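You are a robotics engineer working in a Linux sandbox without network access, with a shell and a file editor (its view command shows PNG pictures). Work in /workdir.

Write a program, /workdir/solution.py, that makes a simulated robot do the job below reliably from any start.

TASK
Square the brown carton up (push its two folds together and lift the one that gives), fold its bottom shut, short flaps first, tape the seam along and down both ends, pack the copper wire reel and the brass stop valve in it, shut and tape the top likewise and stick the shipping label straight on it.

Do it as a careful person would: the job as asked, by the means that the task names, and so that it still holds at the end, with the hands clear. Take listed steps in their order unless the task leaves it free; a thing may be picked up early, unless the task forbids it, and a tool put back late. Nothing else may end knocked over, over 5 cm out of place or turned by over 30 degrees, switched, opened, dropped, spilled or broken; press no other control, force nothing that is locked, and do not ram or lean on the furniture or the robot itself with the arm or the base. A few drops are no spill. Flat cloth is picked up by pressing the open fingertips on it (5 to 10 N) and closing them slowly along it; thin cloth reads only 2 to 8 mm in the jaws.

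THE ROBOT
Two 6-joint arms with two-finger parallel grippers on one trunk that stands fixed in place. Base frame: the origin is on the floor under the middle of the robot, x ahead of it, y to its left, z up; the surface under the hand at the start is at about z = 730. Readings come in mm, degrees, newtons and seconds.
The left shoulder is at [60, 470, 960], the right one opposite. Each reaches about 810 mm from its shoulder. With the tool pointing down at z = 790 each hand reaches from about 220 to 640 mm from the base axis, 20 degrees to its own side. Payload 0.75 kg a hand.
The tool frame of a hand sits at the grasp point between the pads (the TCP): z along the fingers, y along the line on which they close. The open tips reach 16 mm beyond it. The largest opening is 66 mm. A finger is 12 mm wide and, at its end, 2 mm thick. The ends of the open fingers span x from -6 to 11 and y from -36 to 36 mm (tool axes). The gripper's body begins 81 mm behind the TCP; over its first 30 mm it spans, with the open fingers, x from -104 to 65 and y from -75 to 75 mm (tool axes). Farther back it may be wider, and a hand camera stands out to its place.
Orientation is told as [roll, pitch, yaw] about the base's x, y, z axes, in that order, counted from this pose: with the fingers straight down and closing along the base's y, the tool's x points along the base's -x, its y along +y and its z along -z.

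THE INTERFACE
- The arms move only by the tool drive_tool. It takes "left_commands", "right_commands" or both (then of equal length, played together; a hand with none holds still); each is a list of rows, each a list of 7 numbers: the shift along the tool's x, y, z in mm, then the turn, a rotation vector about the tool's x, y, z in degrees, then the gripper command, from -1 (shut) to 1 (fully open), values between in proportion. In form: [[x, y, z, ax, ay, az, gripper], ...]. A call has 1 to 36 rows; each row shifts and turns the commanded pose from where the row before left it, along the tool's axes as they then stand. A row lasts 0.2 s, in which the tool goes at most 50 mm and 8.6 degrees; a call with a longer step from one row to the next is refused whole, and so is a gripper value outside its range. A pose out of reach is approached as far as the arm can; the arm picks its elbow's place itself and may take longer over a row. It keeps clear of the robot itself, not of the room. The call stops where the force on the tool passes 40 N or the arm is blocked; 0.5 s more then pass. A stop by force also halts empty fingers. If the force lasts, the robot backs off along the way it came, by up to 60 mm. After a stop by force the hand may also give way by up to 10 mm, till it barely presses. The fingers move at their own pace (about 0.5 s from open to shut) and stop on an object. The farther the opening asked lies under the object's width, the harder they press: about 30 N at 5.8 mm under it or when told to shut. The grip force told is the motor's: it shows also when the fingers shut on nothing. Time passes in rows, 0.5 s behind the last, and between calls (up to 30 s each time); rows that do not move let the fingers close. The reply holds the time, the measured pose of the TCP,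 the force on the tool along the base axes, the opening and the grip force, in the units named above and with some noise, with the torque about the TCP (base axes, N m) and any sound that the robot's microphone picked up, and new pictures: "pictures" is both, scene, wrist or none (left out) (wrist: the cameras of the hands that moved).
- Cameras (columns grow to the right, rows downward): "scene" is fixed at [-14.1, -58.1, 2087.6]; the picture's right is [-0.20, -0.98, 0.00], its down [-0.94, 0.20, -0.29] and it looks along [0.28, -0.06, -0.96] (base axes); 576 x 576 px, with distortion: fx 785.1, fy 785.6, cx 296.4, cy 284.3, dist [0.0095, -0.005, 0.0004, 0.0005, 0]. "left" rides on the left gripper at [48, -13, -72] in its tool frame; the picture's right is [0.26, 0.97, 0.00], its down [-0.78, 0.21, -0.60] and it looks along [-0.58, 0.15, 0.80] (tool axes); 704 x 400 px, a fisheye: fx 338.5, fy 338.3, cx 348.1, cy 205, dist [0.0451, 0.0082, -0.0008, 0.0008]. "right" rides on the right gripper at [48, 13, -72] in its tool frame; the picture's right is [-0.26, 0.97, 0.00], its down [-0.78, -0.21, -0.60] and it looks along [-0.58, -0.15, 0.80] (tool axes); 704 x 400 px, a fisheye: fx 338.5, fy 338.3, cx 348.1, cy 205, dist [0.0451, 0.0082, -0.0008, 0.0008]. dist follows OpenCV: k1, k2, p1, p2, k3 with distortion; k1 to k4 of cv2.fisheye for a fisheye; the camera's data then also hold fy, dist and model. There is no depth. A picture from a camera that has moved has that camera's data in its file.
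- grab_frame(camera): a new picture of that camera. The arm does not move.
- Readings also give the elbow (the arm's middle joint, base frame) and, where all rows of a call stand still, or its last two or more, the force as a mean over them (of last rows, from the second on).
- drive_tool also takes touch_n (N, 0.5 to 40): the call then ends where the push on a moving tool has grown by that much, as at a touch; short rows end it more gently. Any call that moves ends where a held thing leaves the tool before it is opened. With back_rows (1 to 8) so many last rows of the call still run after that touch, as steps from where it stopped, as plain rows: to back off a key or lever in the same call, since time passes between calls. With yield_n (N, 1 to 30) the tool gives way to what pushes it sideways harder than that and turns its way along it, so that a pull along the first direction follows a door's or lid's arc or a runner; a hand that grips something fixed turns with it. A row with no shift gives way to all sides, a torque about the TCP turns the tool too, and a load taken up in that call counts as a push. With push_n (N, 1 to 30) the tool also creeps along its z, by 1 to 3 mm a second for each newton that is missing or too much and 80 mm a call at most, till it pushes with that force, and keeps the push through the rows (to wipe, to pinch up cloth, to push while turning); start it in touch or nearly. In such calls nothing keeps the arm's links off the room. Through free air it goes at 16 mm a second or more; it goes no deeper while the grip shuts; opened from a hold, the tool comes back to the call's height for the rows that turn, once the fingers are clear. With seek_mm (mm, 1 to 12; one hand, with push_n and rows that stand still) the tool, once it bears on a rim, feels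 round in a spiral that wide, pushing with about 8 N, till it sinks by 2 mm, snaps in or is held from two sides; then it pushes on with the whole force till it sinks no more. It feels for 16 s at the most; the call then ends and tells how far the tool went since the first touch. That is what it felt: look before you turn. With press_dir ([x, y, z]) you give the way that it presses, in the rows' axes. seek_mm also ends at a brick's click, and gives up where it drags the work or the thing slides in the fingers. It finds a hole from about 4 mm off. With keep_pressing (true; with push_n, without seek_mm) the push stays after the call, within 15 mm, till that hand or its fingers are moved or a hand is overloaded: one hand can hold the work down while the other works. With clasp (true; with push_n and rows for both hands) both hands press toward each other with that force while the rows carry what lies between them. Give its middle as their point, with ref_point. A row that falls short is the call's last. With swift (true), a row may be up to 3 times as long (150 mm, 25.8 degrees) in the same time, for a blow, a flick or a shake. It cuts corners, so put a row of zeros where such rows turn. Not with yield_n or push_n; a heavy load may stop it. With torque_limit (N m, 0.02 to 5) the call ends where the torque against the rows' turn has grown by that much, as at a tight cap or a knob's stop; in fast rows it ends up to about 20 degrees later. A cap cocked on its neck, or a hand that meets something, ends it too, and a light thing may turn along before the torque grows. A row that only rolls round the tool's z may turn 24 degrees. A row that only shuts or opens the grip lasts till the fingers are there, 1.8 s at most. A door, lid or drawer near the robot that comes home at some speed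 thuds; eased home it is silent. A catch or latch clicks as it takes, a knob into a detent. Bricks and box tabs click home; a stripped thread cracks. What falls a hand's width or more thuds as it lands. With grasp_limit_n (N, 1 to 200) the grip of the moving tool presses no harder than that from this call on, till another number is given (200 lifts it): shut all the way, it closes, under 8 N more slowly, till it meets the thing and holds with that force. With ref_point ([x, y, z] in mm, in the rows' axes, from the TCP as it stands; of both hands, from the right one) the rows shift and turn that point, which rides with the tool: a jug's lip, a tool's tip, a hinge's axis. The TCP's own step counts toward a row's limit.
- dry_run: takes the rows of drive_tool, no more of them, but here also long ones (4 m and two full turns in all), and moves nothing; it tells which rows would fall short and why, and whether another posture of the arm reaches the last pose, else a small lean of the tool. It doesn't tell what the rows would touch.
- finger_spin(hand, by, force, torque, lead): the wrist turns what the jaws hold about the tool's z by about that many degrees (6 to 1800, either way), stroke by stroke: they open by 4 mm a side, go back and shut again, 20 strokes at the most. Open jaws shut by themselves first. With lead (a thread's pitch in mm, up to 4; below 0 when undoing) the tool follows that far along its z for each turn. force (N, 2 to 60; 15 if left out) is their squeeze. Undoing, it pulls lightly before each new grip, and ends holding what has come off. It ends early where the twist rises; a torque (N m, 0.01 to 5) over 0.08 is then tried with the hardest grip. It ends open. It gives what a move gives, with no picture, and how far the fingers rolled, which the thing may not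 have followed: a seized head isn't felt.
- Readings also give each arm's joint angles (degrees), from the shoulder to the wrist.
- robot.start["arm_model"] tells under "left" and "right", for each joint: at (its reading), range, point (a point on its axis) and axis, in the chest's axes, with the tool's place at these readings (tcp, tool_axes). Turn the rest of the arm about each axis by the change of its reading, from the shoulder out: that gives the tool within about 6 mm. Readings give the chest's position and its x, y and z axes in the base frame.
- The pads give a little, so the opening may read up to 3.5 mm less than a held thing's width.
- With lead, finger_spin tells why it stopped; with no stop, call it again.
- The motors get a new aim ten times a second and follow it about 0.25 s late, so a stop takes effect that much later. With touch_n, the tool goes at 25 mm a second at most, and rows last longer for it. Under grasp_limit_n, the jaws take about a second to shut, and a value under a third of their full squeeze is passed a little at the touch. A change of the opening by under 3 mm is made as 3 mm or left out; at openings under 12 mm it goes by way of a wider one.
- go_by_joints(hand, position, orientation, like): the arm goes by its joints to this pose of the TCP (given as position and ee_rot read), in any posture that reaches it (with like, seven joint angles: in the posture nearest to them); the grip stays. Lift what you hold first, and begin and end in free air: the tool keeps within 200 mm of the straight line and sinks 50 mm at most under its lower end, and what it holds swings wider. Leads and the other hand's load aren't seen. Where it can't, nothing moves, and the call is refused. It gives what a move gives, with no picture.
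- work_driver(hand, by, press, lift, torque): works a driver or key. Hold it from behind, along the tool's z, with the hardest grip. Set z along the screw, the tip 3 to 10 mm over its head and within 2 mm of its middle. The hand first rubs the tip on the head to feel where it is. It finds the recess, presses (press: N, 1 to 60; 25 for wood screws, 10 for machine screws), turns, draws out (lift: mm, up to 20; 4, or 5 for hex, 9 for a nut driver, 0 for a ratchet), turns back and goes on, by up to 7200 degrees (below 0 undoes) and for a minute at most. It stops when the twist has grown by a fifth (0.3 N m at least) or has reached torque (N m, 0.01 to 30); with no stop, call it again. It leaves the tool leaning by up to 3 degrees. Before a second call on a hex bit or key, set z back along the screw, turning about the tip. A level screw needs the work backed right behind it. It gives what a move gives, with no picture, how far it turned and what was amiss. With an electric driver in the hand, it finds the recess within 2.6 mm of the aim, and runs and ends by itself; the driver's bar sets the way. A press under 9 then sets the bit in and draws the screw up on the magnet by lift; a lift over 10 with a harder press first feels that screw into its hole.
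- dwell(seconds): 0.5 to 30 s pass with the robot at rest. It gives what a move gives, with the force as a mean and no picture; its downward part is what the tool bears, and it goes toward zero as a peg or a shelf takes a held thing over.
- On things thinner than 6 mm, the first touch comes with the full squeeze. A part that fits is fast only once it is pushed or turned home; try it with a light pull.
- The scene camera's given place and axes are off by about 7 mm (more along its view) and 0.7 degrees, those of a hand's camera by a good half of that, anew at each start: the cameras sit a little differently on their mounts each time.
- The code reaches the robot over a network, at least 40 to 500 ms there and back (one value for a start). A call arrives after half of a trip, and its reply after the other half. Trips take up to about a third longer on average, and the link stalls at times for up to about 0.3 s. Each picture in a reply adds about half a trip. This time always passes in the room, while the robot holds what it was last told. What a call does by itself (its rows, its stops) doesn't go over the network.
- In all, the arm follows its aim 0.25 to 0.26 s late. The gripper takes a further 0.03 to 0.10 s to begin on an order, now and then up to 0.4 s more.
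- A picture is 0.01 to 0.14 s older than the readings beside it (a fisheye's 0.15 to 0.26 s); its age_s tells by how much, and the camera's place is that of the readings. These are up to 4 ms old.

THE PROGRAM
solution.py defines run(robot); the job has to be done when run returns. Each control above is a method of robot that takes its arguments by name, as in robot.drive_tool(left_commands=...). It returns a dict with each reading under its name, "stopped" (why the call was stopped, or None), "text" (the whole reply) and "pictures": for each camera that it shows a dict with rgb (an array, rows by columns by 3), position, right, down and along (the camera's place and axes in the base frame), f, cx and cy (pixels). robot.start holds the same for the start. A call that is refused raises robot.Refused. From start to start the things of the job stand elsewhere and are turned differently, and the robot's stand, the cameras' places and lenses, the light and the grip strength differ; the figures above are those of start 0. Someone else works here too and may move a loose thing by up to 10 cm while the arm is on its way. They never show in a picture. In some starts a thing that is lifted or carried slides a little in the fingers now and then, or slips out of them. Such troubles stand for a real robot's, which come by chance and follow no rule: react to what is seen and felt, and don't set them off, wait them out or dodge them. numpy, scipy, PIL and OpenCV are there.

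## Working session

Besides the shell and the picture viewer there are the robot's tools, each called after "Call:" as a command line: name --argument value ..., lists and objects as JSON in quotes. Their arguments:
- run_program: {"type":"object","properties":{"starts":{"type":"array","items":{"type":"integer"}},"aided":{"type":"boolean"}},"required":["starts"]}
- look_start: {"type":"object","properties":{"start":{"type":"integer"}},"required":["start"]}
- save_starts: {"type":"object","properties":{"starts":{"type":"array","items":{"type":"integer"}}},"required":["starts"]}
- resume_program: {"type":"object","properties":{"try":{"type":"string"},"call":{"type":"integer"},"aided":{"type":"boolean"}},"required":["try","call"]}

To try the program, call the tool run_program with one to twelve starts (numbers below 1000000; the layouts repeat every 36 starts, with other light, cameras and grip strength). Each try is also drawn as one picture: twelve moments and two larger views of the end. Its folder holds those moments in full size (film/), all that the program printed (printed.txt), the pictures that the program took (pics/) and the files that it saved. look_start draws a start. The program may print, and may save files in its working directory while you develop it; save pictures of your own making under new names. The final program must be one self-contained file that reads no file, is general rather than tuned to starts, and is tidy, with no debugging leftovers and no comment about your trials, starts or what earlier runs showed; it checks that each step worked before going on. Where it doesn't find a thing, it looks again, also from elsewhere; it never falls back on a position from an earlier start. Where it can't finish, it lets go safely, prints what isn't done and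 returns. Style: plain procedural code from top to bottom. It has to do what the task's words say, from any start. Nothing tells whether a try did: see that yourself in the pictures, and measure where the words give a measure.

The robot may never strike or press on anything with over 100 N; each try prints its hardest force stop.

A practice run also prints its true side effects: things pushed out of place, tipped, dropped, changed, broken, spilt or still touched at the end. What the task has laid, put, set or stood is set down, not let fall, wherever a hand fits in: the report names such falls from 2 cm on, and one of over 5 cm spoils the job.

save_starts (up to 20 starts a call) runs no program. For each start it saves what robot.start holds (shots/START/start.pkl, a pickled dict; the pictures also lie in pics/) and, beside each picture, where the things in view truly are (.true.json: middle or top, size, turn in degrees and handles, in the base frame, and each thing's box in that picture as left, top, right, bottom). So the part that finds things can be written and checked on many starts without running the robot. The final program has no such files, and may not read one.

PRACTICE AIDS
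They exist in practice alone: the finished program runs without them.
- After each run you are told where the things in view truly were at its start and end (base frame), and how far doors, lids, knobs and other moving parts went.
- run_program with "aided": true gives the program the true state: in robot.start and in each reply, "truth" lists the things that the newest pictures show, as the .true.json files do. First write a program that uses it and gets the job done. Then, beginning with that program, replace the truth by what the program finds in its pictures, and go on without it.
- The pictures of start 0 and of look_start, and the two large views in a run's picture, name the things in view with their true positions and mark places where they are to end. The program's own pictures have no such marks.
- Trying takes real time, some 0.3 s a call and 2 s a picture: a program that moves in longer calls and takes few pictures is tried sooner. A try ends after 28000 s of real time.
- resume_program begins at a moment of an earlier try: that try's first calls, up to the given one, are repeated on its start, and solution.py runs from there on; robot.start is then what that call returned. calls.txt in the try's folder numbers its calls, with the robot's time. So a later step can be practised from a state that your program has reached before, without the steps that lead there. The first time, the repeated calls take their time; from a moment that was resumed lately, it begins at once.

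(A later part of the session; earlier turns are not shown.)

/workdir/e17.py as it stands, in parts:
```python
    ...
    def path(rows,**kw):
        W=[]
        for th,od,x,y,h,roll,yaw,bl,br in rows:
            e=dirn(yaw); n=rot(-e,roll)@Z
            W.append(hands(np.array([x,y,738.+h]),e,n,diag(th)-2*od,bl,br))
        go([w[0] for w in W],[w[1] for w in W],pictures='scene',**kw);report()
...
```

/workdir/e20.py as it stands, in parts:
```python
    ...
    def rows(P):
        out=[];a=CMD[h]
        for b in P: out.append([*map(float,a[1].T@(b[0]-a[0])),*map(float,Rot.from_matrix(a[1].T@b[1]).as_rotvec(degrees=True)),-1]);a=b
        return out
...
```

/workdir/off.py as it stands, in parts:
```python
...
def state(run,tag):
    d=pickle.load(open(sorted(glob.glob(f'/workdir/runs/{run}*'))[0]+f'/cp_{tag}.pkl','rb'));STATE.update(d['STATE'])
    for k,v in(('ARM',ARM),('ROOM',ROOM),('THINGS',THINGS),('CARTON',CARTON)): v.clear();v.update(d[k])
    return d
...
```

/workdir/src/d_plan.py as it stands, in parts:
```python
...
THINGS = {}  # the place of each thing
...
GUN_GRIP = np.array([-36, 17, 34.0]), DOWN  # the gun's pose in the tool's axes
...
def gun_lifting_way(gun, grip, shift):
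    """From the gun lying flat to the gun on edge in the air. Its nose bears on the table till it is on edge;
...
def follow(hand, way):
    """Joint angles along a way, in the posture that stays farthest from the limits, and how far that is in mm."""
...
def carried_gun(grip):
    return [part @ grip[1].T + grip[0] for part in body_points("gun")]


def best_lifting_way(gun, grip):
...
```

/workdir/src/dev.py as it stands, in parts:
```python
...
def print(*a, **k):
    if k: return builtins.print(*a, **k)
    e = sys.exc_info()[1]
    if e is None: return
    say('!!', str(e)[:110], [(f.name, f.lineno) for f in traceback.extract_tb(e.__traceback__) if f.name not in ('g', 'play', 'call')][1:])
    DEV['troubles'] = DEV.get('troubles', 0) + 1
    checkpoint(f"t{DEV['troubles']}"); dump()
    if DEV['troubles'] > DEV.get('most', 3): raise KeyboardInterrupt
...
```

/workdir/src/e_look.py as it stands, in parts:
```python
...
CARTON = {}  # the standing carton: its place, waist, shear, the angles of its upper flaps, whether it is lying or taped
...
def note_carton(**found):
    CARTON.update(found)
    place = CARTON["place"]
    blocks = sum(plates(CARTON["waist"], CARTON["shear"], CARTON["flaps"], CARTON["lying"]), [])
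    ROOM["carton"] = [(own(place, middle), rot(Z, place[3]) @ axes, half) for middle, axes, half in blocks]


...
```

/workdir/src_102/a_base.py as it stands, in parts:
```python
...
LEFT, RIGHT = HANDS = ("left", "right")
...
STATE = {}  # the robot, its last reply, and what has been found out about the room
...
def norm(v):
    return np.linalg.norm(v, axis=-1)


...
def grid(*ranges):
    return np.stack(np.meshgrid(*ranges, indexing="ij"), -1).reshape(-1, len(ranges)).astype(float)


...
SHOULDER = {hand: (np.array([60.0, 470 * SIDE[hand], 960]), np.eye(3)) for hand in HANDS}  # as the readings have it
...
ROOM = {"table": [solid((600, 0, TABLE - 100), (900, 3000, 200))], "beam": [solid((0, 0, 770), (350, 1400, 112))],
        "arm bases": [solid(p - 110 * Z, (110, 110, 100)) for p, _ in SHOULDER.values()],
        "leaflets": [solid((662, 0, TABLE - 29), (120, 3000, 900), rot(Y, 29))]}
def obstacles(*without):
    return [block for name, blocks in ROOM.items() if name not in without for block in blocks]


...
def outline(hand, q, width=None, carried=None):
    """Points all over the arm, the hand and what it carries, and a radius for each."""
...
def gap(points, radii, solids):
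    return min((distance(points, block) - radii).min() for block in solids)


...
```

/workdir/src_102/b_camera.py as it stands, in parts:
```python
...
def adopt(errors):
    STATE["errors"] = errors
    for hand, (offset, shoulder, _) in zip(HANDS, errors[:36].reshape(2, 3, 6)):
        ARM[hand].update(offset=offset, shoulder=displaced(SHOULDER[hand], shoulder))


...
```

```bash
cd /workdir && cat src/e_look.py && cat src/dev.py && cat mk.py off.py
```

```text
# ---------------------------------------------------------------- looking

SURVEY = [[29, -12, 131, 108, 23, 11], [24, 30, 73, 25, 72, -91], [49, 9, 107, -51, 64, -85], [25, -17, 131, -52, 46, -83],
          [-11, -8, 107, 32, 74, -26], [-43, 1, 130, 68, 97, -23], [-1, 18, 76, 39, 93, 32], [22, 34, 54, 3, 83, 34],
          [36, 36, 52, 27, 88, 44]]
ASIDE = [0, -10, 95, 0, 85, 0]
LEAST_SCORE = {"flat carton": 0.27, "reel": 0.5, "valve": 0.5, "gun": 0.42, "label": 0.5}
SMALL_SHIFT = 16
CARTON = {}  # the standing carton: its place, waist, shear, the angles of its upper flaps, whether it is lying or taped


def look_around(swing=0):
    """Pictures of the whole table from all sides; swing turns the first joint, for other views than before."""
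    views = []
    for k, q in enumerate(np.add(SURVEY, swing * np.eye(6)[0])):
        if min(gap(*outline(hand, q), obstacles()) for hand in HANDS) > 20:
            travel(q, q)
            views += photograph(*HANDS, *["scene"] * (k in (4, 5)))
    return views


def viewpoint(hand, target, eyes):
    """Joint angles at which a hand's camera looks at the target between the open jaws, from the first eye that it can."""
    lens, sight = np.array([48, -13 * SIDE[hand], -72]), frame([-0.44, 0.11 * SIDE[hand], 0.91], X)
    turns = [(target + eye, frame(-eye, -Z) @ rot(Z, roll) @ sight.T) for eye in eyes for roll in (0, 30, -30, 60, -60, 180)]
    pose = choose([(eye - axes @ lens, axes) for eye, axes in turns],
                  lambda pose: margins(hand, [pose], 66, obstacles()), "to look from")
    return entry(hand, [pose])


def look_at(target, swing=0, hands=HANDS, height=230):
    """Pictures of a place by the free hands, each from the side of its shoulder, and by the scene camera."""
    goals, hands = {}, [hand for hand in hands if not ARM[hand]["held"]]
    for hand in hands:
        home = heading(azimuth(SHOULDER[hand][0] - target) - SIDE[hand] * swing)
        goals[hand] = viewpoint(hand, target, [reach * home + height * Z for reach in (170, 220, 280, 340, 420, 500)])
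        set_jaws(hand, 66, 0)
    travel(**goals)
    return photograph(*hands, "scene")


def spot(name, views):
    """Searches the views for a thing, first where it was, and notes where it is. One view cannot tell how the valve lies."""
    views = [dict(view, free=blot(view["free"].copy(), view, corners(ROOM.get("carton", ())))) for view in views]
    middle, span, swing = REGIONS[name]
    searches = [(THINGS[name], (16, 16), 90 if name == "valve" else 10), (THINGS[name], (110, 110), swing)] if name in THINGS else []
    postures = [False, True] if name == "valve" and len(views) > 1 else [name in ROLLED]
    found = []
    for near, span, swing in searches + [(np.array(middle, float), span, swing)]:
        found += [(*search(views, shape, near, span, 180 if rolled else swing, 9 if name in GOODS else 11), rolled)
                  for rolled in postures for shape in (ROLLED_VALVE if rolled else [SHAPES[name]])]
        place, score, rolled = max(found, key=lambda match: match[1])
        if score > max(LEAST_SCORE[name] + 0.12, 0.45):
            break
    STATE["score"] = score
    if score > LEAST_SCORE[name]:
        note(name, place)
        (ROLLED.add if rolled else ROLLED.discard)(name)
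    return score > LEAST_SCORE[name]


def find(name, views):
    """Where a thing is, by these views or else by more."""
    if not spot(name, views) and not any(spot(name, look_around(swing)) for swing in (-8, 8)):
        raise Trouble(f"the {name} is nowhere to be seen")
    return THINGS[name]


def displacement(name, views):
    """How far from its noted place the views show a thing. Only a small one is taken on trust."""
    before = THINGS[name]
    if spot(name, views) and norm(THINGS[name][:2] - before[:2]) < SMALL_SHIFT:
        return norm(THINGS[name][:2] - before[:2])
    note(name, before)
    return np.inf


def plates(waist, shear, flaps, lying=False):
    """The wall, the upper flap and the lower flap of each side, in the carton's own axes."""
    sides = []
    for side, angle in enumerate(flaps):
        hinge, inward = side_of(np.zeros(4), waist, side, shear)
        length, height = (146, 93) if side < 2 else (216, 101)
        sides.append([solid(hinge - height / 2 * Z, (4, length + 8, height), frame(Z, inward))])
        for start, up, bend in ((hinge, Z, angle), (hinge - height * Z, -Z, 0 if waist == UPSIDE_DOWN else 90)):
            along = cos(bend) * up + sin(bend) * inward
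            sides[-1].append(solid(start + 38 * along, (4, length, 76), frame(along, cos(bend) * inward - sin(bend) * up)))
    turn = rot(Y, -90 * lying)
    return [[(turn @ (middle - waist * Z) + (114 if lying else waist) * Z, turn @ axes, half) for middle, axes, half in side]
            for side in sides]


def note_carton(**found):
    CARTON.update(found)
    place = CARTON["place"]
    blocks = sum(plates(CARTON["waist"], CARTON["shear"], CARTON["flaps"], CARTON["lying"]), [])
    ROOM["carton"] = [(own(place, middle), rot(Z, place[3]) @ axes, half) for middle, axes, half in blocks]


def carton_shape(state, only=None):
    """The edges of the carton's plates; of one upper flap only, if a side is named."""
    sides = plates(state["waist"], state["shear"], state["flaps"], state["lying"])
    segments = [middle + (np.array(segment)[:, ::-1] * half) @ axes.T
                for middle, axes, half in (sum(sides, []) if only is None else sides[only][1:2])
                for face in (1, -1) for segment in rectangle(-1, 1, -1, 1, face)[:4 if only is None else 3]]
    solids = [(middle, axes, half + 0.3) for middle, axes, half in sum(sides, [])]
    if state["taped"] and not state["lying"] and only is None:
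        segments += rectangle(-114, 114, -24, 24, state["waist"] + 53.5)[::2]
        solids.append(solid((state["waist"] + 50) * Z, (240, 20, 12)))
    return [lines(1, segments, 12 if only is None else 6)], solids


def measure_carton(views, sides=()):
    """Fits the carton's place, its shear and the angles of some upper flaps to the views; tells whether it is there."""
    def best(expected, changes, shape_for, blur):
        scores = [agreement(views, shape_for(expected + change), state["place"][None], blur)[0] for change in changes]
        return expected + changes[np.argmax(scores - 0.002 * np.abs(changes))]

    state = dict(CARTON, flaps=CARTON["flaps"].copy())
    state["place"], score = max((search(views, carton_shape(state), state["place"], *extent)
                                 for extent in (((16, 16), 8), ((110, 110), 20, 11))), key=lambda pair: pair[1])
    for coarse, blur in ((True, 2), (False, 0.8)):
        if state["shear"]:
            state["shear"] = best(state["shear"], np.arange(-24, 25, 3) if coarse else np.arange(-4, 5),
                                  lambda shear: carton_shape(dict(state, shear=shear)), blur)
        for side in sides:
            changes = np.arange(-45, 142, 3) - state["flaps"][side] if coarse else np.arange(-4, 5)
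            state["flaps"][side] = best(state["flaps"][side], changes, lambda angle: carton_shape(
                dict(state, flaps=np.where(np.arange(4) == side, angle, state["flaps"])), side), blur)
        state["place"], score = refine(views, carton_shape(state), state["place"], 2 * blur, blur)
    STATE["score"] = score
    if score > 0.22:
        note_carton(**state)
    return score > 0.22


def measure_held_carton(views):
    """The hand that holds the flaps shut has drawn the carton a little across the seam: finds by how much."""
    places = np.array([shifted(CARTON["place"], y * Y) + [0, 0, 0, turn]
                       for y, turn in grid(np.arange(-16, 9), np.arange(-4, 4.1, 0.5))])
    scores = agreement(views, carton_shape(CARTON), places, 1.5)
    note_carton(place=places[scores.argmax()])
    STATE["score"] = scores.max()
    return scores.max() > 0.22


def look_at_carton(*sides):
    for swing in (0, 25, -20):
        views = look_at(own(CARTON["place"], (CARTON["waist"] + 50) * Z), swing)
        if measure_carton(views, sides):
            return views
    raise Trouble("the carton is not as it should be")


def look_inside():
    """The places of the goods that are not on the table, as far as they stand or lie in the open carton."""
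    shapes = {"reel": [(TOPPLED_REEL, 180, 0.77), (SHAPES["reel"], 0, 0.5)],
              "valve": [(shape, 180, 0.6) for shape in ROLLED_VALVE] + [(SHAPES["valve"], 90, 0.5)]}
    place, found = CARTON["place"], {}
    for x in (0, -40, 30):
        missing = set(GOODS) - set(ROOM) - set(found)
        if not missing:
            break
        set_jaws(RIGHT, 66, 0)
        travel(ASIDE, viewpoint(RIGHT, place[:3], grid([x], [-10, -40], [300, 330])))
        views = photograph(RIGHT)
        for name in missing:
            for shape, swing, least in shapes[name]:
                foot, score = search(views, shape, place + [0, 0, 6, 0], (85, 55), swing, 9)
                STATE["score " + name] = max(score, STATE.get("score " + name, 0) * (shape is not shapes[name][0][0]))
                if score > least:
                    found[name] = foot
    return found


def gun_seat():
    """Where the right hand's camera shows the red parts of the gun that it holds."""
    r, g, b = np.moveaxis(brightness(photograph(RIGHT)[0])[:, 220:500] - STATE["right colour"], -1, 0)
    return (r - g > 0.25) & (g - b < 0.05)


def look_at_ends():
    """Pictures of both end walls of the carton."""
    views, place = [], CARTON["place"]
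    for s in (1, -1):
        eyes = [rot(Z, place[3]) @ [s * x, -y, z] for x, y, z in ((90, 120, 130), (70, 150, 160), (60, 200, 200), (50, 260, 220))]
        travel(right=viewpoint(RIGHT, own(place, [114 * s, 0, CARTON["waist"] + 20]), eyes))
        views += photograph(RIGHT)
    return views


def tape_shown(tail):
    """Whether tape shows, against the card beside it, all along the seam and so far down both ends."""
    views, top = look_at_carton() + look_at_ends(), CARTON["waist"] + 52.5
    seam = [((x, 0, top), Z) for x in range(-104, 105, 13)] + [((114 * s, 0, top - z), s * X) for s in (1, -1) for z in (10, 29, tail)]
    points, normals = (np.array(part, float) for part in zip(*seam))
    spots = own(CARTON["place"], points[:, None] + np.array([-12, 12, -42, 42])[:, None] * Y)
    contrast = np.zeros(len(points))
    for view in views:
        pixels = project(view, spots)
        facing = (unit(view["pose"][0] - spots[:, 0]) * (normals @ rot(Z, CARTON["place"][3]).T)).sum(1) > 0.25
        warmth = sample(brightness(view), pixels) @ [1, 0, -1]
        seen = facing & sample(view["free"], pixels).all(1)
        contrast = np.maximum(contrast, seen * (warmth[:, :2].min(1) - warmth[:, 2:].mean(1)))
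    STATE["contrast"] = contrast
    return contrast.min() > 0.07


# ================================================================ DEV
import sys, builtins, pickle, glob, os, time, traceback, base64, zlib
np.set_printoptions(precision=0, suppress=True, linewidth=200)
DEV = {'log': [], 'truth': {}, 'moves': 0, 'marks': [], 'cases': [], 'stop': None, 'resume': None}
def say(*a): print(*a, file=open('say.txt', 'a'))
_call = call
def _note(r, control):
    for t in r.get('truth') or []:
        o = DEV['truth'].get(t['name']); held = [ARM[h].get('held') for h in HANDS]
        if o and t['name'] in NAMES.values() and not any(NAMES.get(n) == t['name'] for n in held) and o.get('call') == DEV['moves'] - 1 and norm(np.subtract(t['centre'], o['centre'])) > 8:
            near = min(norm(np.array(STATE['reply'][h + '_position']) - t['centre']) for h in HANDS)
            if t['name'] != 'brown carton' or min(ARM[h]['jaws'] for h in HANDS) > 60: say(f"!! moved #{DEV['moves']} {t['name']} {o['centre']} {o['yaw']} -> {t['centre']} {t['yaw']} tilt {t['tilt']} hand {near:.0f}")
    for t in r.get('truth') or []: DEV['truth'][t['name'].replace('brown carton ', '')] = dict(t, call=DEV['moves'], t=r.get('time_s', STATE.get('reply', r).get('time_s')))
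    DEV['log'].append(dict({k: v for k, v in r.items() if k not in ('pictures', 'arm_model')}, control=control, arm={h: dict(ARM[h]) for h in HANDS}, errors=STATE.get('errors'),
                           carton=pickle.loads(pickle.dumps(CARTON)), pics={k: {a: b for a, b in v.items() if a != 'rgb'} for k, v in (r.get('pictures') or {}).items()}))
def call(control, **arguments):
    r = _call(control, **arguments)
    DEV['moves'] += 1
    _note(r, control)
    if r.get('stopped') or (r.get('heard') or '').replace('rip', '').strip(', ') or 'out of reach' in r.get('text', ''): say(f"   #{DEV['moves']} t{r['time_s']}", (r.get('stopped') or '')[:120], r.get('heard') or '', *[l for l in r['text'].split('\n') if 'out of reach' in l])
    return r
def twist(): return np.array(STATE['reply']['right_ft_torque']) @ forward(RIGHT, joints(RIGHT))[1][:, 2]
def T(n): return DEV['truth'][n]
def dump():
    pickle.dump({k: DEV[k] for k in ('log', 'marks', 'cases', 'truth')}, open('log.pkl', 'wb'))
def checkpoint(tag):
    s = {k: v for k, v in STATE.items() if k not in ('robot', 'reply')}
    pickle.dump(dict(STATE=s, ARM=ARM, ROOM=ROOM, THINGS=THINGS, CARTON=CARTON, ROLLED=ROLLED, truth=DEV['truth'], moves=DEV['moves'], tag=tag), open(f'cp_{tag}.pkl', 'wb'))
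    say(f"== {tag} call {DEV['moves']} t{STATE['reply']['time_s']}")
def restore(robot, blob):
    d = pickle.loads(zlib.decompress(base64.b64decode(blob)))
    STATE.update(d['STATE'], robot=robot, reply=robot.start)
    for k, v in (('ARM', ARM), ('ROOM', ROOM), ('THINGS', THINGS), ('CARTON', CARTON)): v.clear(); v.update(d[k])
    DEV.update(truth=d['truth'], moves=d['moves']); ROLLED.update(d.get('ROLLED', ()))
    if CARTON: CARTON.setdefault('taped', False)
    return d['tag']
NAMES = {'flat carton': 'brown carton', 'gun': 'red tape gun', 'reel': 'copper wire reel', 'valve': 'brass stop valve', 'label': 'shipping label'}
def true_carton(tr=None, state=None):
    tr = tr or DEV['truth']; state = state or CARTON
    f, b = np.array(tr['brown carton']['centre']), np.array(tr['back wall']['centre']); O = (f + b) / 2
    end = 'bottom' if state['waist'] == UPSIDE_DOWN else 'top'
    if state['lying']: return dict(place=np.r_[O[:2], TABLE, wrap(azimuth(f - b) - 90, 180)], shear=0, flaps=np.full(4, 90.), z=O[2])
    yaw = wrap(tr['brown carton']['yaw'], 180); flaps = np.zeros(4)
    for n in ('left', 'right', 'front', 'back'):
        t = tr.get(f'{n} {end} flap')
        if t is None: continue
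        d = (t['pivot'] - O) @ rot(Z, yaw); flaps[int(d[0] < 0) if n in ('left', 'right') else 2 + int(d[1] < 0)] = t['now']
    return dict(place=np.r_[O[:2], TABLE, yaw], shear=wrap(azimuth(f - b) - yaw - 90, 180), flaps=flaps, z=O[2])
def brief(c): return f"{c['place'][[0, 1]].round(1).tolist()} yaw {c['place'][3]:.1f} sh {c['shear']:.0f} fl {np.array(c['flaps'])}" + (f" z{c['z'] - TABLE:.0f}" if 'z' in c else '')
_measure = globals().get('measure_carton')
def measure_carton(views, sides=()):
    ok = _measure(views, sides); o = f"   seen {ok} {brief(CARTON)} sc {STATE.get('score', 0):.2f}"
    if DEV['truth']:
        t = true_carton(); o += f" err {(CARTON['place'] - t['place'])[[0, 1, 3]].round(1).tolist()} true sh {t['shear']:.0f} {t['flaps']} z{t['z'] - TABLE:.0f}"
    say(o); return ok
_held = measure_held_carton
def measure_held_carton(views):
    before = CARTON['place']; ok = _held(views); t = true_carton() if DEV['truth'] else CARTON
    say(f"   seen held {ok} {(CARTON['place'] - before)[[0, 1, 3]].round(1).tolist()} sc {STATE['score']:.2f} err {(CARTON['place'] - t['place'])[[0, 1, 3]].round(1).tolist()}"); return ok
_spot = spot
def spot(name, views):
    ok = _spot(name, views); t = DEV['truth'].get(NAMES[name])
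    say(f"   spot {name}{' ROLLED' * (name in ROLLED)} {ok and THINGS[name][[0, 1, 3]]}", f"err {np.r_[THINGS[name][:2] - t['centre'][:2], wrap(THINGS[name][3] - t['yaw'], 180)].round(1).tolist()}" if ok and t else '', f"sc {STATE.get('score', 0):.2f}")
    return ok
_search = search
def search(*a, **k):
    r = _search(*a, **k); STATE['score'] = r[1]; return r
_roomiest = roomiest
def roomiest(*a):
    r = _roomiest(*a); STATE['margin'] = r[1]; return r
def traced(name, after=lambda r, *a: ''):
    f = globals()[name]
    def g(*a, **k):
        r = f(*a, **k); say(f"   {name} #{DEV['moves']}", after(r, *a)); return r
    globals()[name] = g
traced('work_place', lambda r, *a: f"{r[[0, 1, 3]]} m{STATE['margin']:.0f}")
traced('squaring_place', lambda r, *a: f"{r[[0, 1, 3]]} m{STATE['margin']:.0f}")
traced('standing_place', lambda r, *a: f"{r[[0, 1, 3]]} m{STATE['margin']:.0f}")
traced('packing_place', lambda r, *a: f"{r[[0, 1, 3]]} m{STATE['margin']:.0f}")
traced('relay_place', lambda r, *a: f"{r if r is None else r[[0, 1, 3]]} m{STATE['margin']:.0f}")
traced('tape_shown', lambda r, *a: (100 * STATE['contrast']))
traced('stick_label', lambda r, *a: f"{STATE['label'][0].round(1).tolist()} sc {STATE['label'][1]:.2f} true {T('shipping label')['centre']} {T('shipping label')['yaw']}" if DEV['truth'] else STATE['label'])
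STEPS[-1] = (STEPS[-1][0], stick_label)
traced('peel_label', lambda r, *a: f"{np.round(STATE[chr(108) + 'abel' + chr(39) + 's hold'], 1).tolist()} sc {STATE['score']:.2f}")
STEPS[-2] = (STEPS[-2][0], peel_label)
traced('gun_seat', lambda r: f"{(r & STATE.get('seat', r)).sum() / (r | STATE.get('seat', r)).sum():.2f}")
traced('span', lambda r: f"{r:.1f}")
traced('feel_table', lambda r, *a: STATE['errors'][[8, 26]].round(1).tolist())
for _n in ('slide', 'take_gun', 'lay_strip', 'put_gun_back', 'pick', 'set_down', 'carry'): traced(_n, lambda r, *a: f"w {opening(LEFT)} {opening(RIGHT)}")
traced('look_inside', lambda r, *a: f"{ {k: ((v - CARTON['place'])[:3] @ rot(Z, CARTON['place'][3]))[:2].round().tolist() + [round(v[3])] for k, v in r.items()} } {[round(STATE.get('score ' + n, 0), 2) for n in ('reel', 'valve')]} true {[(T(NAMES[n])['centre'], T(NAMES[n])['tilt']) for n in ('reel', 'valve')] if DEV['truth'] else ''}")
_let_go = let_go
traced('press_on_wall', lambda r, *a: f"T{twist():.2f} w{opening(RIGHT)} {STATE['sounds']}")
def print(*a, **k):
    if k: return builtins.print(*a, **k)
    e = sys.exc_info()[1]
    if e is None: return
    say('!!', str(e)[:110], [(f.name, f.lineno) for f in traceback.extract_tb(e.__traceback__) if f.name not in ('g', 'play', 'call')][1:])
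    DEV['troubles'] = DEV.get('troubles', 0) + 1
    checkpoint(f"t{DEV['troubles']}"); dump()
    if DEV['troubles'] > DEV.get('most', 3): raise KeyboardInterrupt
def run(robot):
    _note(robot.start, 'start')
    first = restore(robot, DEV['resume']) if DEV['resume'] else (wake(robot), 0)[1]
    try:
        if 'exp' in globals(): exp(first); raise KeyboardInterrupt
        if isinstance(first, str): first = STATE['step']; _let_go(); take_stock(0)
        for k, (words, step) in enumerate(STEPS):
            if k < first: continue
            STATE['step'] = k; checkpoint(k)
            if k == DEV['stop']: break
            if not accomplish(step): say('FAIL', words); break
        else: travel(ASIDE, ASIDE); checkpoint(len(STEPS))
    except BaseException as e: say('ERR', repr(e), [(f.name, f.lineno) for f in traceback.extract_tb(e.__traceback__)][1:]); checkpoint('err')
    finally: dump()
"""mk.py [RUN TAG] [key=value ...] [extra.py ...] -> solution.py (dev build)"""
import sys,glob,base64,zlib,pickle
a=sys.argv[1:];s=''.join(open(f).read() for f in sorted(glob.glob('/workdir/src/[a-z]_*.py')))+open('/workdir/src/dev.py').read()
if a and a[0][:3].isdigit():
    run=sorted(glob.glob(f'/workdir/runs/{a[0]}*'))[0];b=open(f'{run}/cp_{a[1]}.pkl','rb').read();a=a[2:]
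    s+=f"DEV['resume'] = {base64.b64encode(zlib.compress(b))!r}\n";print('resume',run[9:],'call',pickle.loads(b)['moves'])
for x in a: s+=f"DEV[{x.split('=')[0]!r}] = {x.split('=')[1]}\n" if '=' in x else open(x).read()
compile(s,'solution.py','exec');open('/workdir/solution.py','w').write(s)
"""offline helpers: exec this, then V=load(run)"""
import glob,json,pickle,sys,time
for f in sorted(glob.glob('/workdir/src/[a-z]_*.py')): exec(compile(open(f).read(),f,'exec'))
np.set_printoptions(precision=1,suppress=True,linewidth=200)
def reset():
    adopt(np.zeros(42))
    for h in HANDS: ARM[h].update(offset=np.zeros(6),jaws=66,**EMPTY)
def load(run,errors=None):
    reset();D=pickle.load(open(f'/workdir/runs/{run}/log.pkl','rb'));V=[];truth={};pics={}
    if errors is not None: adopt(errors)
    for f in sorted(glob.glob(f'/workdir/runs/{run}/pics/*.json')):
        if 'true' in f: continue
        c=json.load(open(f));pics[(f.split('_')[-1][:-5],*np.round(c['position'],1),c['age_s'])]=f[:-5]+'.png'
    for i,r in enumerate(D['log']):
        if 'left_position' in r: STATE['reply']=r
        for t in r.get('truth') or []: truth[t['name'].replace('brown carton ','')]=t
        if r['control']!='grab_frame': continue
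        for n,p in r['pics'].items():
            f=pics[(n,*np.round(p['position'],1),p['age_s'])]
            u,_,v=np.linalg.svd(np.column_stack([p['right'],p['down'],p['along']]))
            for h in HANDS: ARM[h]['carried']=r['arm'][h]['carried']
            V.append(settle_view(dict(p,rgb=cv2.imread(f)[:,:,::-1].copy(),camera=n,maps={},given=(np.array(p['position']),u@v),joints={h:read_joints(h) for h in HANDS},jaws={h:opening(h) for h in HANDS},file=f,index=i,truth=dict(truth))))
    return V,truth
def sheet(tiles,cols,scale=1,out='/workdir/v/m.png'):
    tiles=[np.dstack([t]*3) if t.ndim==2 else t for t in tiles]
    h=max(t.shape[0] for t in tiles);w=max(t.shape[1] for t in tiles);W=np.zeros((h*((len(tiles)+cols-1)//cols),w*cols,3),np.uint8)
    for k,t in enumerate(tiles): W[k//cols*h:k//cols*h+t.shape[0],k%cols*w:k%cols*w+t.shape[1]]=t
    cv2.imwrite(out,cv2.resize(W[:,:,::-1],None,fx=scale,fy=scale,interpolation=cv2.INTER_AREA))
def state(run,tag):
    d=pickle.load(open(sorted(glob.glob(f'/workdir/runs/{run}*'))[0]+f'/cp_{tag}.pkl','rb'));STATE.update(d['STATE'])
    for k,v in(('ARM',ARM),('ROOM',ROOM),('THINGS',THINGS),('CARTON',CARTON)): v.clear();v.update(d[k])
    return d
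_roomiest=roomiest
def roomiest(*a):
    r=_roomiest(*a);STATE['margin']=r[1];return r
```

```bash
cd /workdir && export OMP_NUM_THREADS=1 OPENBLAS_NUM_THREADS=1 && cp -r src src_103 && cut -c1-170 runs/103_start37/say.txt | grep -v "spot \|span" | head -70; cat t66.py; ls runs | tail -50 | tr '\n' ' '
```

```text
== 0 call 2 t2.0
== 1 call 33 t79.4
   work_place #33 [ 415. -110.    0.] m25
   standing_place #33 [ 395. -125.   25.] m18
   squaring_place #37 [430.  10. -95.] m15
   slide #44 w 0.0 0.0
   feel_table #60 [-1.8, 0.4]
   seen True [394.3, -123.6] yaw 26.2 sh 10 fl [0. 0. 0. 0.] sc 0.44 err [-1.7, 0.4, 0.2] true sh 10 [0. 0. 0. 0.] z126
== 2 call 82 t215.6
!! moved #84 brown carton [351.0, -62.0, 856.0] -154.0 -> [352.0, -50.0, 856.0] -149.0 tilt 90 hand 127
   #85 t236.1 stopped in row 2 (right hand): the held thing left the tool; the commanded pose is now the measured one 
   seen True [384.7, -114.7] yaw 34.2 sh 3 fl [ 0. 89.  0.  0.] sc 0.46 err [-1.3, 0.3, 0.2] true sh 3 [ 0. 89. -1.  0.] z126
!! moved #97 brown carton [340.0, -53.0, 856.0] -146.0 -> [332.0, -62.0, 856.0] -145.0 tilt 90 hand 135
   #98 t275.3 stopped in row 1 (right hand): the held thing left the tool; the commanded pose is now the measured one 
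!! moved #104 brown carton [338.0, -59.0, 856.0] -144.0 -> [345.0, -55.0, 856.0] -144.0 tilt 90 hand 205
   seen True [390.3, -117.1] yaw 35.0 sh 2 fl [90. 89.  0.  0.] sc 0.42 err [-0.7, -0.6, -1.0] true sh 1 [90. 88. -1.  0.] z126
   work_place #108 [ 415. -110.    0.] m25
   carry #116 w 0.0 50.0
   seen True [414.5, -110.0] yaw -0.3 sh 2 fl [90. 89.  0.  0.] sc 0.44 err [-2.5, 0.5, -0.3] true sh 2 [90. 88. -1.  0.] z126
== 3 call 123 t332.8
   seen held True [-0.0, -6.0, 0.5] sc 0.51 err [-1.5, 0.0, 0.2]
   gun_seat #139 1.00
   take_gun #141 w 0.0 21.7
   gun_seat #143 0.89
   press_on_wall #149 T-0.79 w23.6 rip
   press_on_wall #160 T0.94 w24.9 rip, rip, rip, riprip, rip, rip, ripriprip
   #163 t466.9  snap
   lay_strip #165 w 0.0 24.9
   put_gun_back #170 w 0.0 42.8
   seen True [413.4, -99.2] yaw 6.4 sh 0 fl [90. 90. 90. 90.] sc 0.38 err [-2.6, 0.8, 0.4] true sh 1 [93. 91. 90. 90.] z126
   tape_shown #178 [75. 76. 72. 68. 59. 60. 58. 47. 44. 40. 36. 32. 43. 55. 65. 69. 78. 62. 56. 52. 80. 79. 75.]
== 4 call 178 t517.2
   packing_place #178 [ 400. -140.    5.] m16
   carry #183 w 0.0 49.8
   seen True [387.5, -144.0] yaw 5.0 sh 0 fl [90. 90. 90. 90.] sc 0.35 err [-2.5, -2.5, -0.2] true sh 0 [90. 90. 90. 90.] z114
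   carry #192 w 0.0 49.8
   seen True [401.7, -137.6] yaw 4.8 sh 0 fl [0. 0. 0. 0.] sc 0.39 err [-1.8, 0.4, -1.2] true sh -2 [0. 0. 1. 1.] z52
== 5 call 196 t585.4
   seen True [401.0, -137.6] yaw 5.1 sh 0 fl [  0.   0. -30. -28.] sc 0.47 err [-2.5, 0.9, -0.9] true sh -2 [  0.   0. -27. -28.] z52
== 6 call 205 t610.5
   look_inside #205 {} [0, 0] true [([317.0, 237.0, 749.0], 0), ([433.0, 316.0, 750.0], 0)]
   relay_place #205 [315.  67.   0.] m13
   pick #214 w 52.6 65.9
   relay_place #214 [315.  67.   0.] m13
   set_down #219 w 65.5 65.9
   pick #228 w 65.5 53.0
   set_down #233 w 65.5 65.9
   look_inside #235 {'reel': [18.0, 40.0, 5]} [np.float64(0.67), 0] true [([420.0, -96.0, 755.0], 5), ([433.0, 316.0, 750.0], 0)]
   relay_place #235 [315.  67.   0.] m13
   pick #244 w 30.8 65.9
   relay_place #244 [315.  67.   0.] m13
   set_down #249 w 46.7 65.9
   pick #258 w 46.7 31.0
   set_down #263 w 46.7 46.9
   look_inside #265 {'reel': [18.0, 40.0, 5], 'valve': [-13.0, -32.0, -14]} [np.float64(0.69), np.float64(0.85)] true [([419.0, -96.0, 755.0], 5), ([392.0, -170.0, 756.0]
   seen True [400.3, -137.9] yaw 5.5 sh 0 fl [  0.   0. -30. -28.] sc 0.42 err [-3.2, 0.6, -0.5] true sh -2 [  0.   0. -27. -28.] z52
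== 7 call 269 t777.8
!! moved #272 copper wire reel [419.0, -96.0, 755.0] -160.0 -> [410.0, -97.0, 754.0] -161.0 tilt 4 hand 135
   #272 t799.8 stopped in row 1 (right hand): the held thing left the tool; the commanded pose is now the measured one 
   seen True [400.0, -137.2] yaw 5.5 sh 0 fl [  0.  87. -30. -28.] sc 0.46 err [-2.0, 0.2, -1.5] true sh -3 [  0.  88. -27. -28.] z52
   seen True [393.9, -140.0] yaw 4.9 sh 0 fl [ 89.  87. -30. -28.] sc 0.46 err [-2.6, 0.5, -1.1] true sh -2 [ 89.  88. -27. -28.] z52
== 8 call 292 t856.8
   seen held True [0.3, -4.0, 2.0] sc 0.47 err [-2.8, -0.5, -0.1]
   gun_seat #313 0.94
   take_gun #315 w 0.0 21.7
   gun_seat #317 0.86
   press_on_wall #324 T-0.86 w24.5 snap
!! the tape does not pay out [('tape_seam', 1848), ('lay_strip', 1825)]
== t1 call 327 t977.6
   put_gun_back #334 w 0.0 42.8
import pickle,sys,numpy as np
L=pickle.load(open(f'/workdir/runs/{sys.argv[1]}/log.pkl','rb'))['log'];last=None
for i,r in enumerate(L):
    t=[t for t in r.get('truth') or [] if t['name']=='brown carton']
    if t and int(sys.argv[2])<=i<=int(sys.argv[3]):
        c=(t[0]['centre'],t[0]['yaw'])
        if last and (abs(c[1]-last[1])>1.5 or np.linalg.norm(np.subtract(c[0],last[0]))>3): print(i,r['control'],last,'->',c,'L',r.get('left_position'),'R',r.get('right_position'),r['arm']['right']['held'])
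        last=c
098_start15 098_start17 098_start19 099_start12 099_start13 099_start15 099_start17 099_start9 100_start12 100_start13 100_start15 100_start17 100_start9 101_start10 101_start11 101_start12 101_start13 101_start15 101_start16 101_start17 101_start18 101_start19 101_start2 101_start7 101_start8 102_start10 102_start12 102_start20 102_start21 102_start22 102_start23 102_start24 102_start25 102_start26 102_start27 102_start28 102_start29 103_start10 103_start19 103_start21 103_start23 103_start30 103_start31 103_start32 103_start33 103_start34 103_start35 103_start37 103_start39 tmp14 
```

```bash
cd /workdir && export OMP_NUM_THREADS=1 OPENBLAS_NUM_THREADS=1 && cat > t67.py <<'E'
exec(open('off.py').read())
import os
seen=set()
for run in sorted(glob.glob('runs/10[123]_*')):
    r=os.path.basename(run)
    for tag in (3,8):
        if not os.path.exists(f'{run}/cp_{tag}.pkl'): continue
        d=state(r,tag);adopt(STATE['errors'])
        note_carton(shear=0,flaps=np.full(4,90.))
        gun=THINGS['gun']
        try: way=best_lifting_way(gun,GUN_GRIP)
        except Trouble as e: print(r,tag,e);continue
        m=STATE['margin']
        run_,_=follow(RIGHT,way)
        g=[min(gap(*outline(RIGHT,q,20,carried_gun(GUN_GRIP)),ROOM[n]) for q in run_) for n in ('carton','leaflets')]
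        print(r,tag,'gun',gun[[0,1,3]].round(),'carton',CARTON['place'][[0,1,3]].round(),'m %.0f'%m,'gap carton %.0f leaf %.0f'%tuple(g),'shift',(way[2][0]-gun_lifting_way(gun,GUN_GRIP,np.zeros(4))[2][0]).round())
E
python3 t67.py
```

```text
101_start10 3 gun [ 501. -456.    3.] carton [ 417. -112.   -1.] m 25 gap carton 66 leaf -43 shift [-70. 149.   0.]
101_start11 3 gun [ 454. -453.    6.] carton [ 415. -111.   -0.] m 25 gap carton 63 leaf -3 shift [-21. 150.   0.]
101_start11 8 gun [ 455. -451.    6.] carton [ 399. -143.    5.] m 25 gap carton 32 leaf -4 shift [-21. 150.   0.]
101_start12 3 gun [ 433. -322.   -4.] carton [413. -36.  -0.] m 23 gap carton 8 leaf 20 shift [  8. 149.   0.]
101_start13 3 gun [ 545. -433.   12.] carton [ 414. -110.    1.] m 25 gap carton 54 leaf -60 shift [-125.  120.    0.]
101_start13 8 gun [ 545. -431.   11.] carton [ 394. -143.    4.] m 25 gap carton 25 leaf -59 shift [-125.  120.    0.]
101_start15 3 gun [ 506. -482.   -6.] carton [ 417. -112.    0.] m 25 gap carton 74 leaf -43 shift [-51. 174.   0.]
101_start15 8 gun [ 508. -482.   -5.] carton [ 397. -143.    5.] m 25 gap carton 36 leaf -44 shift [-52. 175.   0.]
101_start16 3 gun [ 450. -502.   12.] carton [ 410. -109.    0.] m 25 gap carton 110 leaf -4 shift [-25. 150.   0.]
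101_start16 8 gun [ 472. -494.   13.] carton [ 395. -137.    5.] m 25 gap carton 80 leaf -24 shift [-50. 150.   0.]
101_start17 3 gun [ 496. -460.    5.] carton [ 413. -110.   -1.] m 25 gap carton 72 leaf -40 shift [-71. 150.   0.]
101_start17 8 gun [ 496. -457.    5.] carton [ 392. -141.    5.] m 25 gap carton 40 leaf -39 shift [-71. 150.   0.]
101_start18 3 gun [ 547. -488.   -9.] carton [ 414. -110.    0.] m 25 gap carton 94 leaf -59 shift [-100.  150.    0.]
101_start18 8 gun [ 548. -487.   -9.] carton [ 401. -141.    5.] m 25 gap carton 65 leaf -60 shift [-100.  150.    0.]
101_start19 3 gun [ 500. -444.    0.] carton [ 413. -110.    0.] m 25 gap carton 36 leaf -39 shift [-57. 177.   0.]
101_start19 8 gun [ 500. -448.    4.] carton [ 398. -140.    5.] m 25 gap carton 13 leaf -42 shift [-61. 178.   0.]
101_start2 3 gun [ 418. -470.   11.] carton [ 415. -111.    0.] m 25 gap carton 78 leaf 24 shift [-24. 150.   0.]
101_start2 8 gun [ 424. -466.   11.] carton [ 400. -141.    4.] m 25 gap carton 46 leaf 20 shift [-24. 150.   0.]
101_start7 3 gun [ 496. -480.   12.] carton [ 415. -111.   -0.] m 25 gap carton 97 leaf -44 shift [-75. 120.   0.]
101_start7 8 gun [ 496. -478.   12.] carton [ 397. -141.    4.] m 25 gap carton 73 leaf -44 shift [-75. 120.   0.]
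101_start8 3 gun [ 515. -478.   -5.] carton [ 415. -111.   -0.] m 25 gap carton 72 leaf -50 shift [-52. 175.   0.]
101_start8 8 gun [ 533. -471.   -4.] carton [ 418. -112.    0.] m 25 gap carton 64 leaf -57 shift [-77. 175.   0.]
102_start10 3 gun [ 501. -457.    3.] carton [ 418. -112.   -1.] m 25 gap carton 66 leaf -43 shift [-70. 149.   0.]
102_start10 8 gun [ 509. -449.    1.] carton [ 396. -140.    5.] m 25 gap carton 35 leaf -48 shift [-69. 149.   0.]
102_start12 3 gun [ 433. -321.   -3.] carton [400. -51.  -5.] m 14 gap carton -1 leaf 20 shift [-42. 149.   0.]
102_start12 8 gun [ 435. -319.   -3.] carton [ 395. -122.   -0.] m 11 gap carton -1 leaf 19 shift [-29.  86.   0.]
102_start20 3 gun [ 457. -372.  -11.] carton [ 400. -111.   -0.] m 11 gap carton 97 leaf 3 shift [-75.  30.   0.]
102_start20 8 gun [ 456. -370.  -11.] carton [ 393. -143.    4.] m 12 gap carton -0 leaf 4 shift [  0. 120.   0.]
102_start21 3 gun [ 438. -529.  -14.] carton [ 413. -111.    0.] m 25 gap carton 107 leaf 18 shift [ 31. 171.   0.]
102_start21 8 gun [ 447. -527.  -14.] carton [ 397. -140.    4.] m 25 gap carton 72 leaf 14 shift [  6. 171.   0.]
102_start22 3 gun [ 486. -412.   -5.] carton [ 415. -110.   -0.] m 25 gap carton 19 leaf -25 shift [-50. 150.   0.]
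102_start22 8 gun [ 486. -409.   -6.] carton [ 396. -141.    4.] m 15 gap carton 0 leaf -25 shift [-40. 148.   0.]
102_start23 3 gun [ 417. -504.    5.] carton [ 396. -124.    0.] m 25 gap carton 102 leaf 29 shift [-46. 150.   0.]
102_start23 8 gun [ 419. -502.    5.] carton [ 394. -141.    5.] m 25 gap carton 82 leaf 28 shift [-21. 150.   0.]
102_start24 3 gun [ 480. -555.    7.] carton [ 413. -112.   -0.] m 25 gap carton 165 leaf -27 shift [-47. 150.   0.]
102_start24 8 gun [ 481. -552.    6.] carton [ 396. -144.    4.] m 25 gap carton 132 leaf -27 shift [-46. 150.   0.]
102_start25 3 gun [ 421. -584.   10.] carton [ 416. -113.    0.] m 25 gap carton 193 leaf 23 shift [-23. 150.   0.]
102_start25 8 gun [ 422. -582.   10.] carton [ 399. -140.    4.] m 25 gap carton 162 leaf 22 shift [-24. 150.   0.]
102_start26 3 gun [ 501. -377.    5.] carton [ 418. -114.   -1.] m 18 gap carton 3 leaf -44 shift [-175.  120.    0.]
102_start26 8 gun [ 502. -376.    5.] carton [ 395. -145.    5.] m 13 gap carton -2 leaf -45 shift [-100.  120.    0.]
102_start27 3 gun [ 429. -437.   17.] carton [ 415. -110.   -0.] m 25 gap carton 37 leaf 13 shift [-27. 150.   0.]
102_start27 8 gun [ 430. -436.   18.] carton [ 397. -140.    5.] m 25 gap carton 12 leaf 11 shift [-28. 150.   0.]
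102_start28 3 gun [ 431. -378.   13.] carton [401. -96.  -5.] m 25 gap carton 13 leaf 12 shift [-95. 149.   0.]
102_start28 8 gun [ 432. -377.   13.] carton [ 392. -141.    5.] m 14 gap carton -1 leaf 12 shift [-96. 143.   0.]
102_start29 3 gun [ 444. -418.   22.] carton [ 416. -111.    0.] m 25 gap carton 11 leaf -1 shift [-55. 149.   0.]
102_start29 8 gun [ 445. -416.   22.] carton [ 400. -141.    5.] m 25 gap carton 12 leaf -2 shift [-88. 146.   0.]
103_start10 3 gun [ 501. -457.    3.] carton [ 417. -112.   -1.] m 25 gap carton 67 leaf -43 shift [-70. 149.   0.]
103_start10 8 gun [ 502. -454.    3.] carton [ 392. -141.    4.] m 25 gap carton 38 leaf -43 shift [-70. 149.   0.]
103_start19 3 gun [ 499. -444.    0.] carton [ 414. -110.   -0.] m 25 gap carton 36 leaf -39 shift [-57. 177.   0.]
103_start19 8 gun [ 499. -448.    3.] carton [ 397. -141.    6.] m 25 gap carton 13 leaf -41 shift [-60. 178.   0.]
103_start21 3 gun [ 438. -528.  -14.] carton [ 411. -109.    0.] m 25 gap carton 109 leaf 17 shift [ 31. 171.   0.]
103_start21 8 gun [ 440. -526.  -14.] carton [ 396. -139.    5.] m 25 gap carton 71 leaf 16 shift [ 32. 170.   0.]
103_start23 3 gun [ 420. -504.    5.] carton [ 397. -124.    0.] m 25 gap carton 101 leaf 27 shift [-46. 150.   0.]
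103_start23 8 gun [ 426. -499.    5.] carton [ 392. -141.    4.] m 25 gap carton 82 leaf 20 shift [  4. 150.   0.]
103_start31 3 gun [ 453. -483.  -15.] carton [ 414. -111.    1.] m 25 gap carton 60 leaf 9 shift [  7. 170.   0.]
103_start31 8 gun [ 453. -482.  -14.] carton [ 396. -140.    6.] m 25 gap carton 24 leaf 9 shift [  7. 170.   0.]
103_start32 3 gun [ 510. -510.   -2.] carton [ 415. -111.   -1.] m 25 gap carton 101 leaf -48 shift [-55. 176.   0.]
103_start32 8 gun [ 511. -508.   -2.] carton [ 393. -143.    5.] m 25 gap carton 69 leaf -48 shift [-55. 176.   0.]
103_start33 3 gun [ 427. -445.   18.] carton [ 414. -111.    0.] m 25 gap carton 43 leaf 14 shift [-53. 150.   0.]
103_start33 8 gun [ 428. -444.   20.] carton [ 392. -142.    3.] m 25 gap carton 14 leaf 13 shift [-29. 150.   0.]
103_start34 3 gun [ 426. -488.   -4.] carton [ 399. -125.    5.] m 25 gap carton 61 leaf 21 shift [ 23. 175.   0.]
103_start35 3 gun [ 458. -478.   20.] carton [ 416. -107.    1.] m 25 gap carton 77 leaf -14 shift [-54. 150.   0.]
103_start35 8 gun [ 461. -475.   20.] carton [ 391. -142.    5.] m 25 gap carton 48 leaf -16 shift [-53. 150.   0.]
103_start37 3 gun [ 492. -356.    5.] carton [ 414. -110.   -0.] m 13 gap carton -2 leaf -36 shift [-150.  120.    0.]
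103_start37 8 gun [ 493. -356.    5.] carton [ 394. -140.    5.] m 13 gap carton -2 leaf -37 shift [-100.  120.    0.]
103_start39 3 gun [ 448. -551.   -7.] carton [ 416. -113.   -1.] m 25 gap carton 142 leaf 9 shift [  0. 174.   0.]
103_start39 8 gun [ 449. -547.   -9.] carton [ 392. -144.    2.] m 25 gap carton 99 leaf 9 shift [  2. 173.   0.]
```

```bash
cd /workdir && export OMP_NUM_THREADS=1 OPENBLAS_NUM_THREADS=1 && cat > t68.py <<'E'
exec(open('off.py').read())
for r,tag in (('102_start12',8),('102_start20',8),('102_start26',8),('102_start28',8),('103_start37',8),('103_start37',3),('103_start19',8)):
    d=state(r,tag);adopt(STATE['errors'])
    note_carton(shear=0,flaps=np.full(4,90.))
    gun=THINGS['gun'];rows=[]
    for shift in grid(np.arange(-175,30,25),np.arange(-60,160,30),[0],np.arange(0,-71,-10)):
        way=gun_lifting_way(gun,GUN_GRIP,shift)
        run_,slack=follow(RIGHT,way)
        if slack<4: continue
        reach=604-max(norm(p[0]-200*p[1][:,2]-SHOULDER[RIGHT][0]) for p in way)
        if reach<0: continue
        O=[outline(RIGHT,q,20,carried_gun(GUN_GRIP)) for q in run_]
        g=[min(gap(*o,ROOM[n]) for o in O[2:]) for n in ('carton','leaflets','unknown')]+[min(gap(*o,obstacles('table','gun','carton','leaflets','unknown')) for o in O)]
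        if min(g[0]-8,g[1]+10,g[3])>0: rows.append((slack,reach,*g,*shift[[0,1,3]],*np.abs(run_).max(0)[3:]))
    print(r,tag,gun[[0,1,3]].round(),len(rows))
    for row in sorted(rows,key=lambda r:-min(r[0],25))[:7]: print('   ',np.array(row).round())
E
time python3 t68.py
```

```text
102_start12 8 [ 435. -319.   -3.] 91
    [  60.  240.   67.  140.  -30.   14. -150.  -60.  -30.   88.   91.   63.]
    [  51.  238.   37.  137.  -30.   10. -150.  -60.  -40.  107.   96.   72.]
    [  60.  239.   37.  140.  -29.   14. -150.  -30.  -30.   97.   91.   66.]
    [  44.  237.   15.  137.  -29.   10. -150.  -30.  -40.  120.  102.   73.]
    [  60.  239.   81.  122.  -30.   14. -125.  -60.  -20.   79.   96.   50.]
    [  60.  237.   67.  118.  -30.   28. -125.  -60.  -30.   92.   90.   58.]
    [  60.  236.   21.  115.  -30.   17. -125.  -60.  -40.  112.   95.   66.]
102_start20 8 [ 456. -370.  -11.] 119
    [  60.  236.   89.  150.  -30.    9. -175.  -60.  -30.   81.   95.   61.]
    [  53.  236.   39.  147.  -30.   10. -175.  -60.  -40.   97.   92.   71.]
    [  60.  236.   67.  150.  -30.    9. -175.  -30.  -30.   87.   92.   66.]
    [  53.  236.   45.  150.  -29.    9. -175.    0.  -30.   96.   92.   71.]
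    [  42.  236.   15.  150.  -19.    9. -175.   30.  -30.  107.   97.   75.]
    [  60.  236.  115.  131.  -30.   20. -150.  -60.  -20.   75.  100.   49.]
    [  60.  236.   73.  128.  -30.   13. -150.  -60.  -30.   86.   92.   57.]
102_start26 8 [ 502. -376.    5.] 118
    [  54.  187.  126.  107.  -29.   10. -175.  -60.  -10.   63.  113.   34.]
    [  60.  187.  106.  106.  -29.   21. -175.  -60.  -20.   70.  105.   37.]
    [  60.  186.   90.  101.  -29.   42. -175.  -60.  -30.   78.   98.   44.]
    [  60.  186.   54.   97.  -29.   42. -175.  -60.  -40.   90.   90.   51.]
    [  60.  185.    9.   94.  -29.   29. -175.  -60.  -50.  107.   92.   59.]
    [  36.  187.  121.  103.  -22.    5. -175.  -30.    0.   60.  117.   36.]
    [  60.  187.   96.  107.  -25.   10. -175.  -30.  -10.   66.  109.   34.]
102_start28 8 [ 432. -377.   13.] 120
    [  60.  251.   56.  155.  -27.    6. -175.  -60.  -50.   86.   92.   67.]
    [  52.  251.   26.  155.   -4.    6. -175.  -30.  -50.   95.   91.   72.]
    [  60.  249.   68.  136.  -27.    5. -150.  -60.  -40.   78.   97.   53.]
    [  60.  249.   55.  133.  -27.   14. -150.  -60.  -50.   91.   90.   62.]
    [  53.  248.   11.  130.  -27.   11. -150.  -60.  -60.  111.   97.   71.]
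    [  60.  248.   38.  136.   -9.    5. -150.  -30.  -40.   84.   94.   57.]
    [  60.  248.   28.  133.   -6.   14. -150.  -30.  -50.  100.   92.   66.]
103_start37 8 [ 493. -356.    5.] 94
    [  60.  193.  110.  115.  -29.    1. -175.  -60.  -10.   64.  111.   35.]
    [  60.  192.   90.  113.  -29.   13. -175.  -60.  -20.   71.  104.   40.]
    [  60.  192.   74.  109.  -29.   33. -175.  -60.  -30.   80.   96.   47.]
    [  60.  191.   46.  105.  -29.   36. -175.  -60.  -40.   93.   90.   55.]
    [  60.  192.   80.  115.  -25.    1. -175.  -30.  -10.   67.  108.   37.]
    [  60.  192.   60.  113.  -27.   13. -175.  -30.  -20.   75.  100.   43.]
    [  60.  191.   44.  109.  -27.   33. -175.  -30.  -30.   86.   93.   50.]
103_start37 3 [ 492. -356.    5.] 125
    [  60.  194.  126.  114.  -29.   11. -175.  -60.  -20.   71.  104.   41.]
    [  60.  193.  107.  110.  -29.   32. -175.  -60.  -30.   80.   96.   47.]
    [  60.  192.   87.  106.  -29.   35. -175.  -60.  -40.   93.   90.   55.]
    [  60.  192.   38.  103.  -29.   23. -175.  -60.  -50.  112.   94.   62.]
    [  60.  193.   96.  114.  -27.   11. -175.  -30.  -20.   75.  101.   43.]
    [  60.  193.   77.  110.  -27.   32. -175.  -30.  -30.   85.   93.   50.]
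    [  60.  192.   63.  106.  -27.   35. -175.  -30.  -40.  101.   91.   58.]
103_start19 8 [ 499. -448.    3.] 218
    [  29.  194.  201.  111.  -30.    7. -175.  -60.  -10.   58.  119.   36.]
    [  59.  194.  182.  109.  -30.   20. -175.  -60.  -20.   64.  111.   34.]
    [  60.  194.  167.  104.  -30.   42. -175.  -60.  -30.   71.  104.   38.]
    [  60.  194.  120.  100.  -30.   36. -175.  -60.  -40.   80.   96.   45.]
    [  60.  194.   83.   98.  -29.   25. -175.  -60.  -50.   92.   90.   52.]
    [  60.  194.   61.   91.  -29.   19. -175.  -60.  -60.  110.   92.   59.]
    [  60.  193.   48.   76.  -29.   19. -175.  -60.  -70.  133.   99.   62.]
real	1m6.803s
user	1m6.534s
sys	0m0.162s
```

```bash
cd /workdir && export OMP_NUM_THREADS=1 OPENBLAS_NUM_THREADS=1 && cat > t69.py <<'E'
exec(open('off.py').read())
import os
done=set()
for run in sorted(glob.glob('runs/10[0123]_*')):
    s=int(run.split('start')[1])%36
    if s in done or not os.path.exists(f'{run}/cp_1.pkl'): continue
    done.add(s);d=state(os.path.basename(run),1);gun=THINGS['gun']
    others={k:t for k,t in d['truth'].items() if 'flap' not in k and 'wall' not in k and k not in('brown carton','red tape gun','copper wire reel','brass stop valve','shipping label')}
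    print(s,gun[[0,1,3]].round(),[(k,np.array(t['centre'][:2]).tolist(),t.get('size')) for k,t in others.items() if t['centre'][1]<0])
E
python3 t69.py | cut -c1-260; ls shots | tr '\n' ' '
```

```text
0 1 10 11 12 13 14 15 16 17 18 19 2 20 21 22 23 24 25 26 27 28 29 3 30 31 32 33 34 35 4 5 6 7 8 9 Traceback (most recent call last):
  File "/workdir/t69.py", line 9, in <module>
    print(s,gun[[0,1,3]].round(),[(k,np.array(t['centre'][:2]).tolist(),t.get('size')) for k,t in others.items() if t['centre'][1]<0])
                                                                                                                    ~^^^^^^^^^^
KeyError: 'centre'
```

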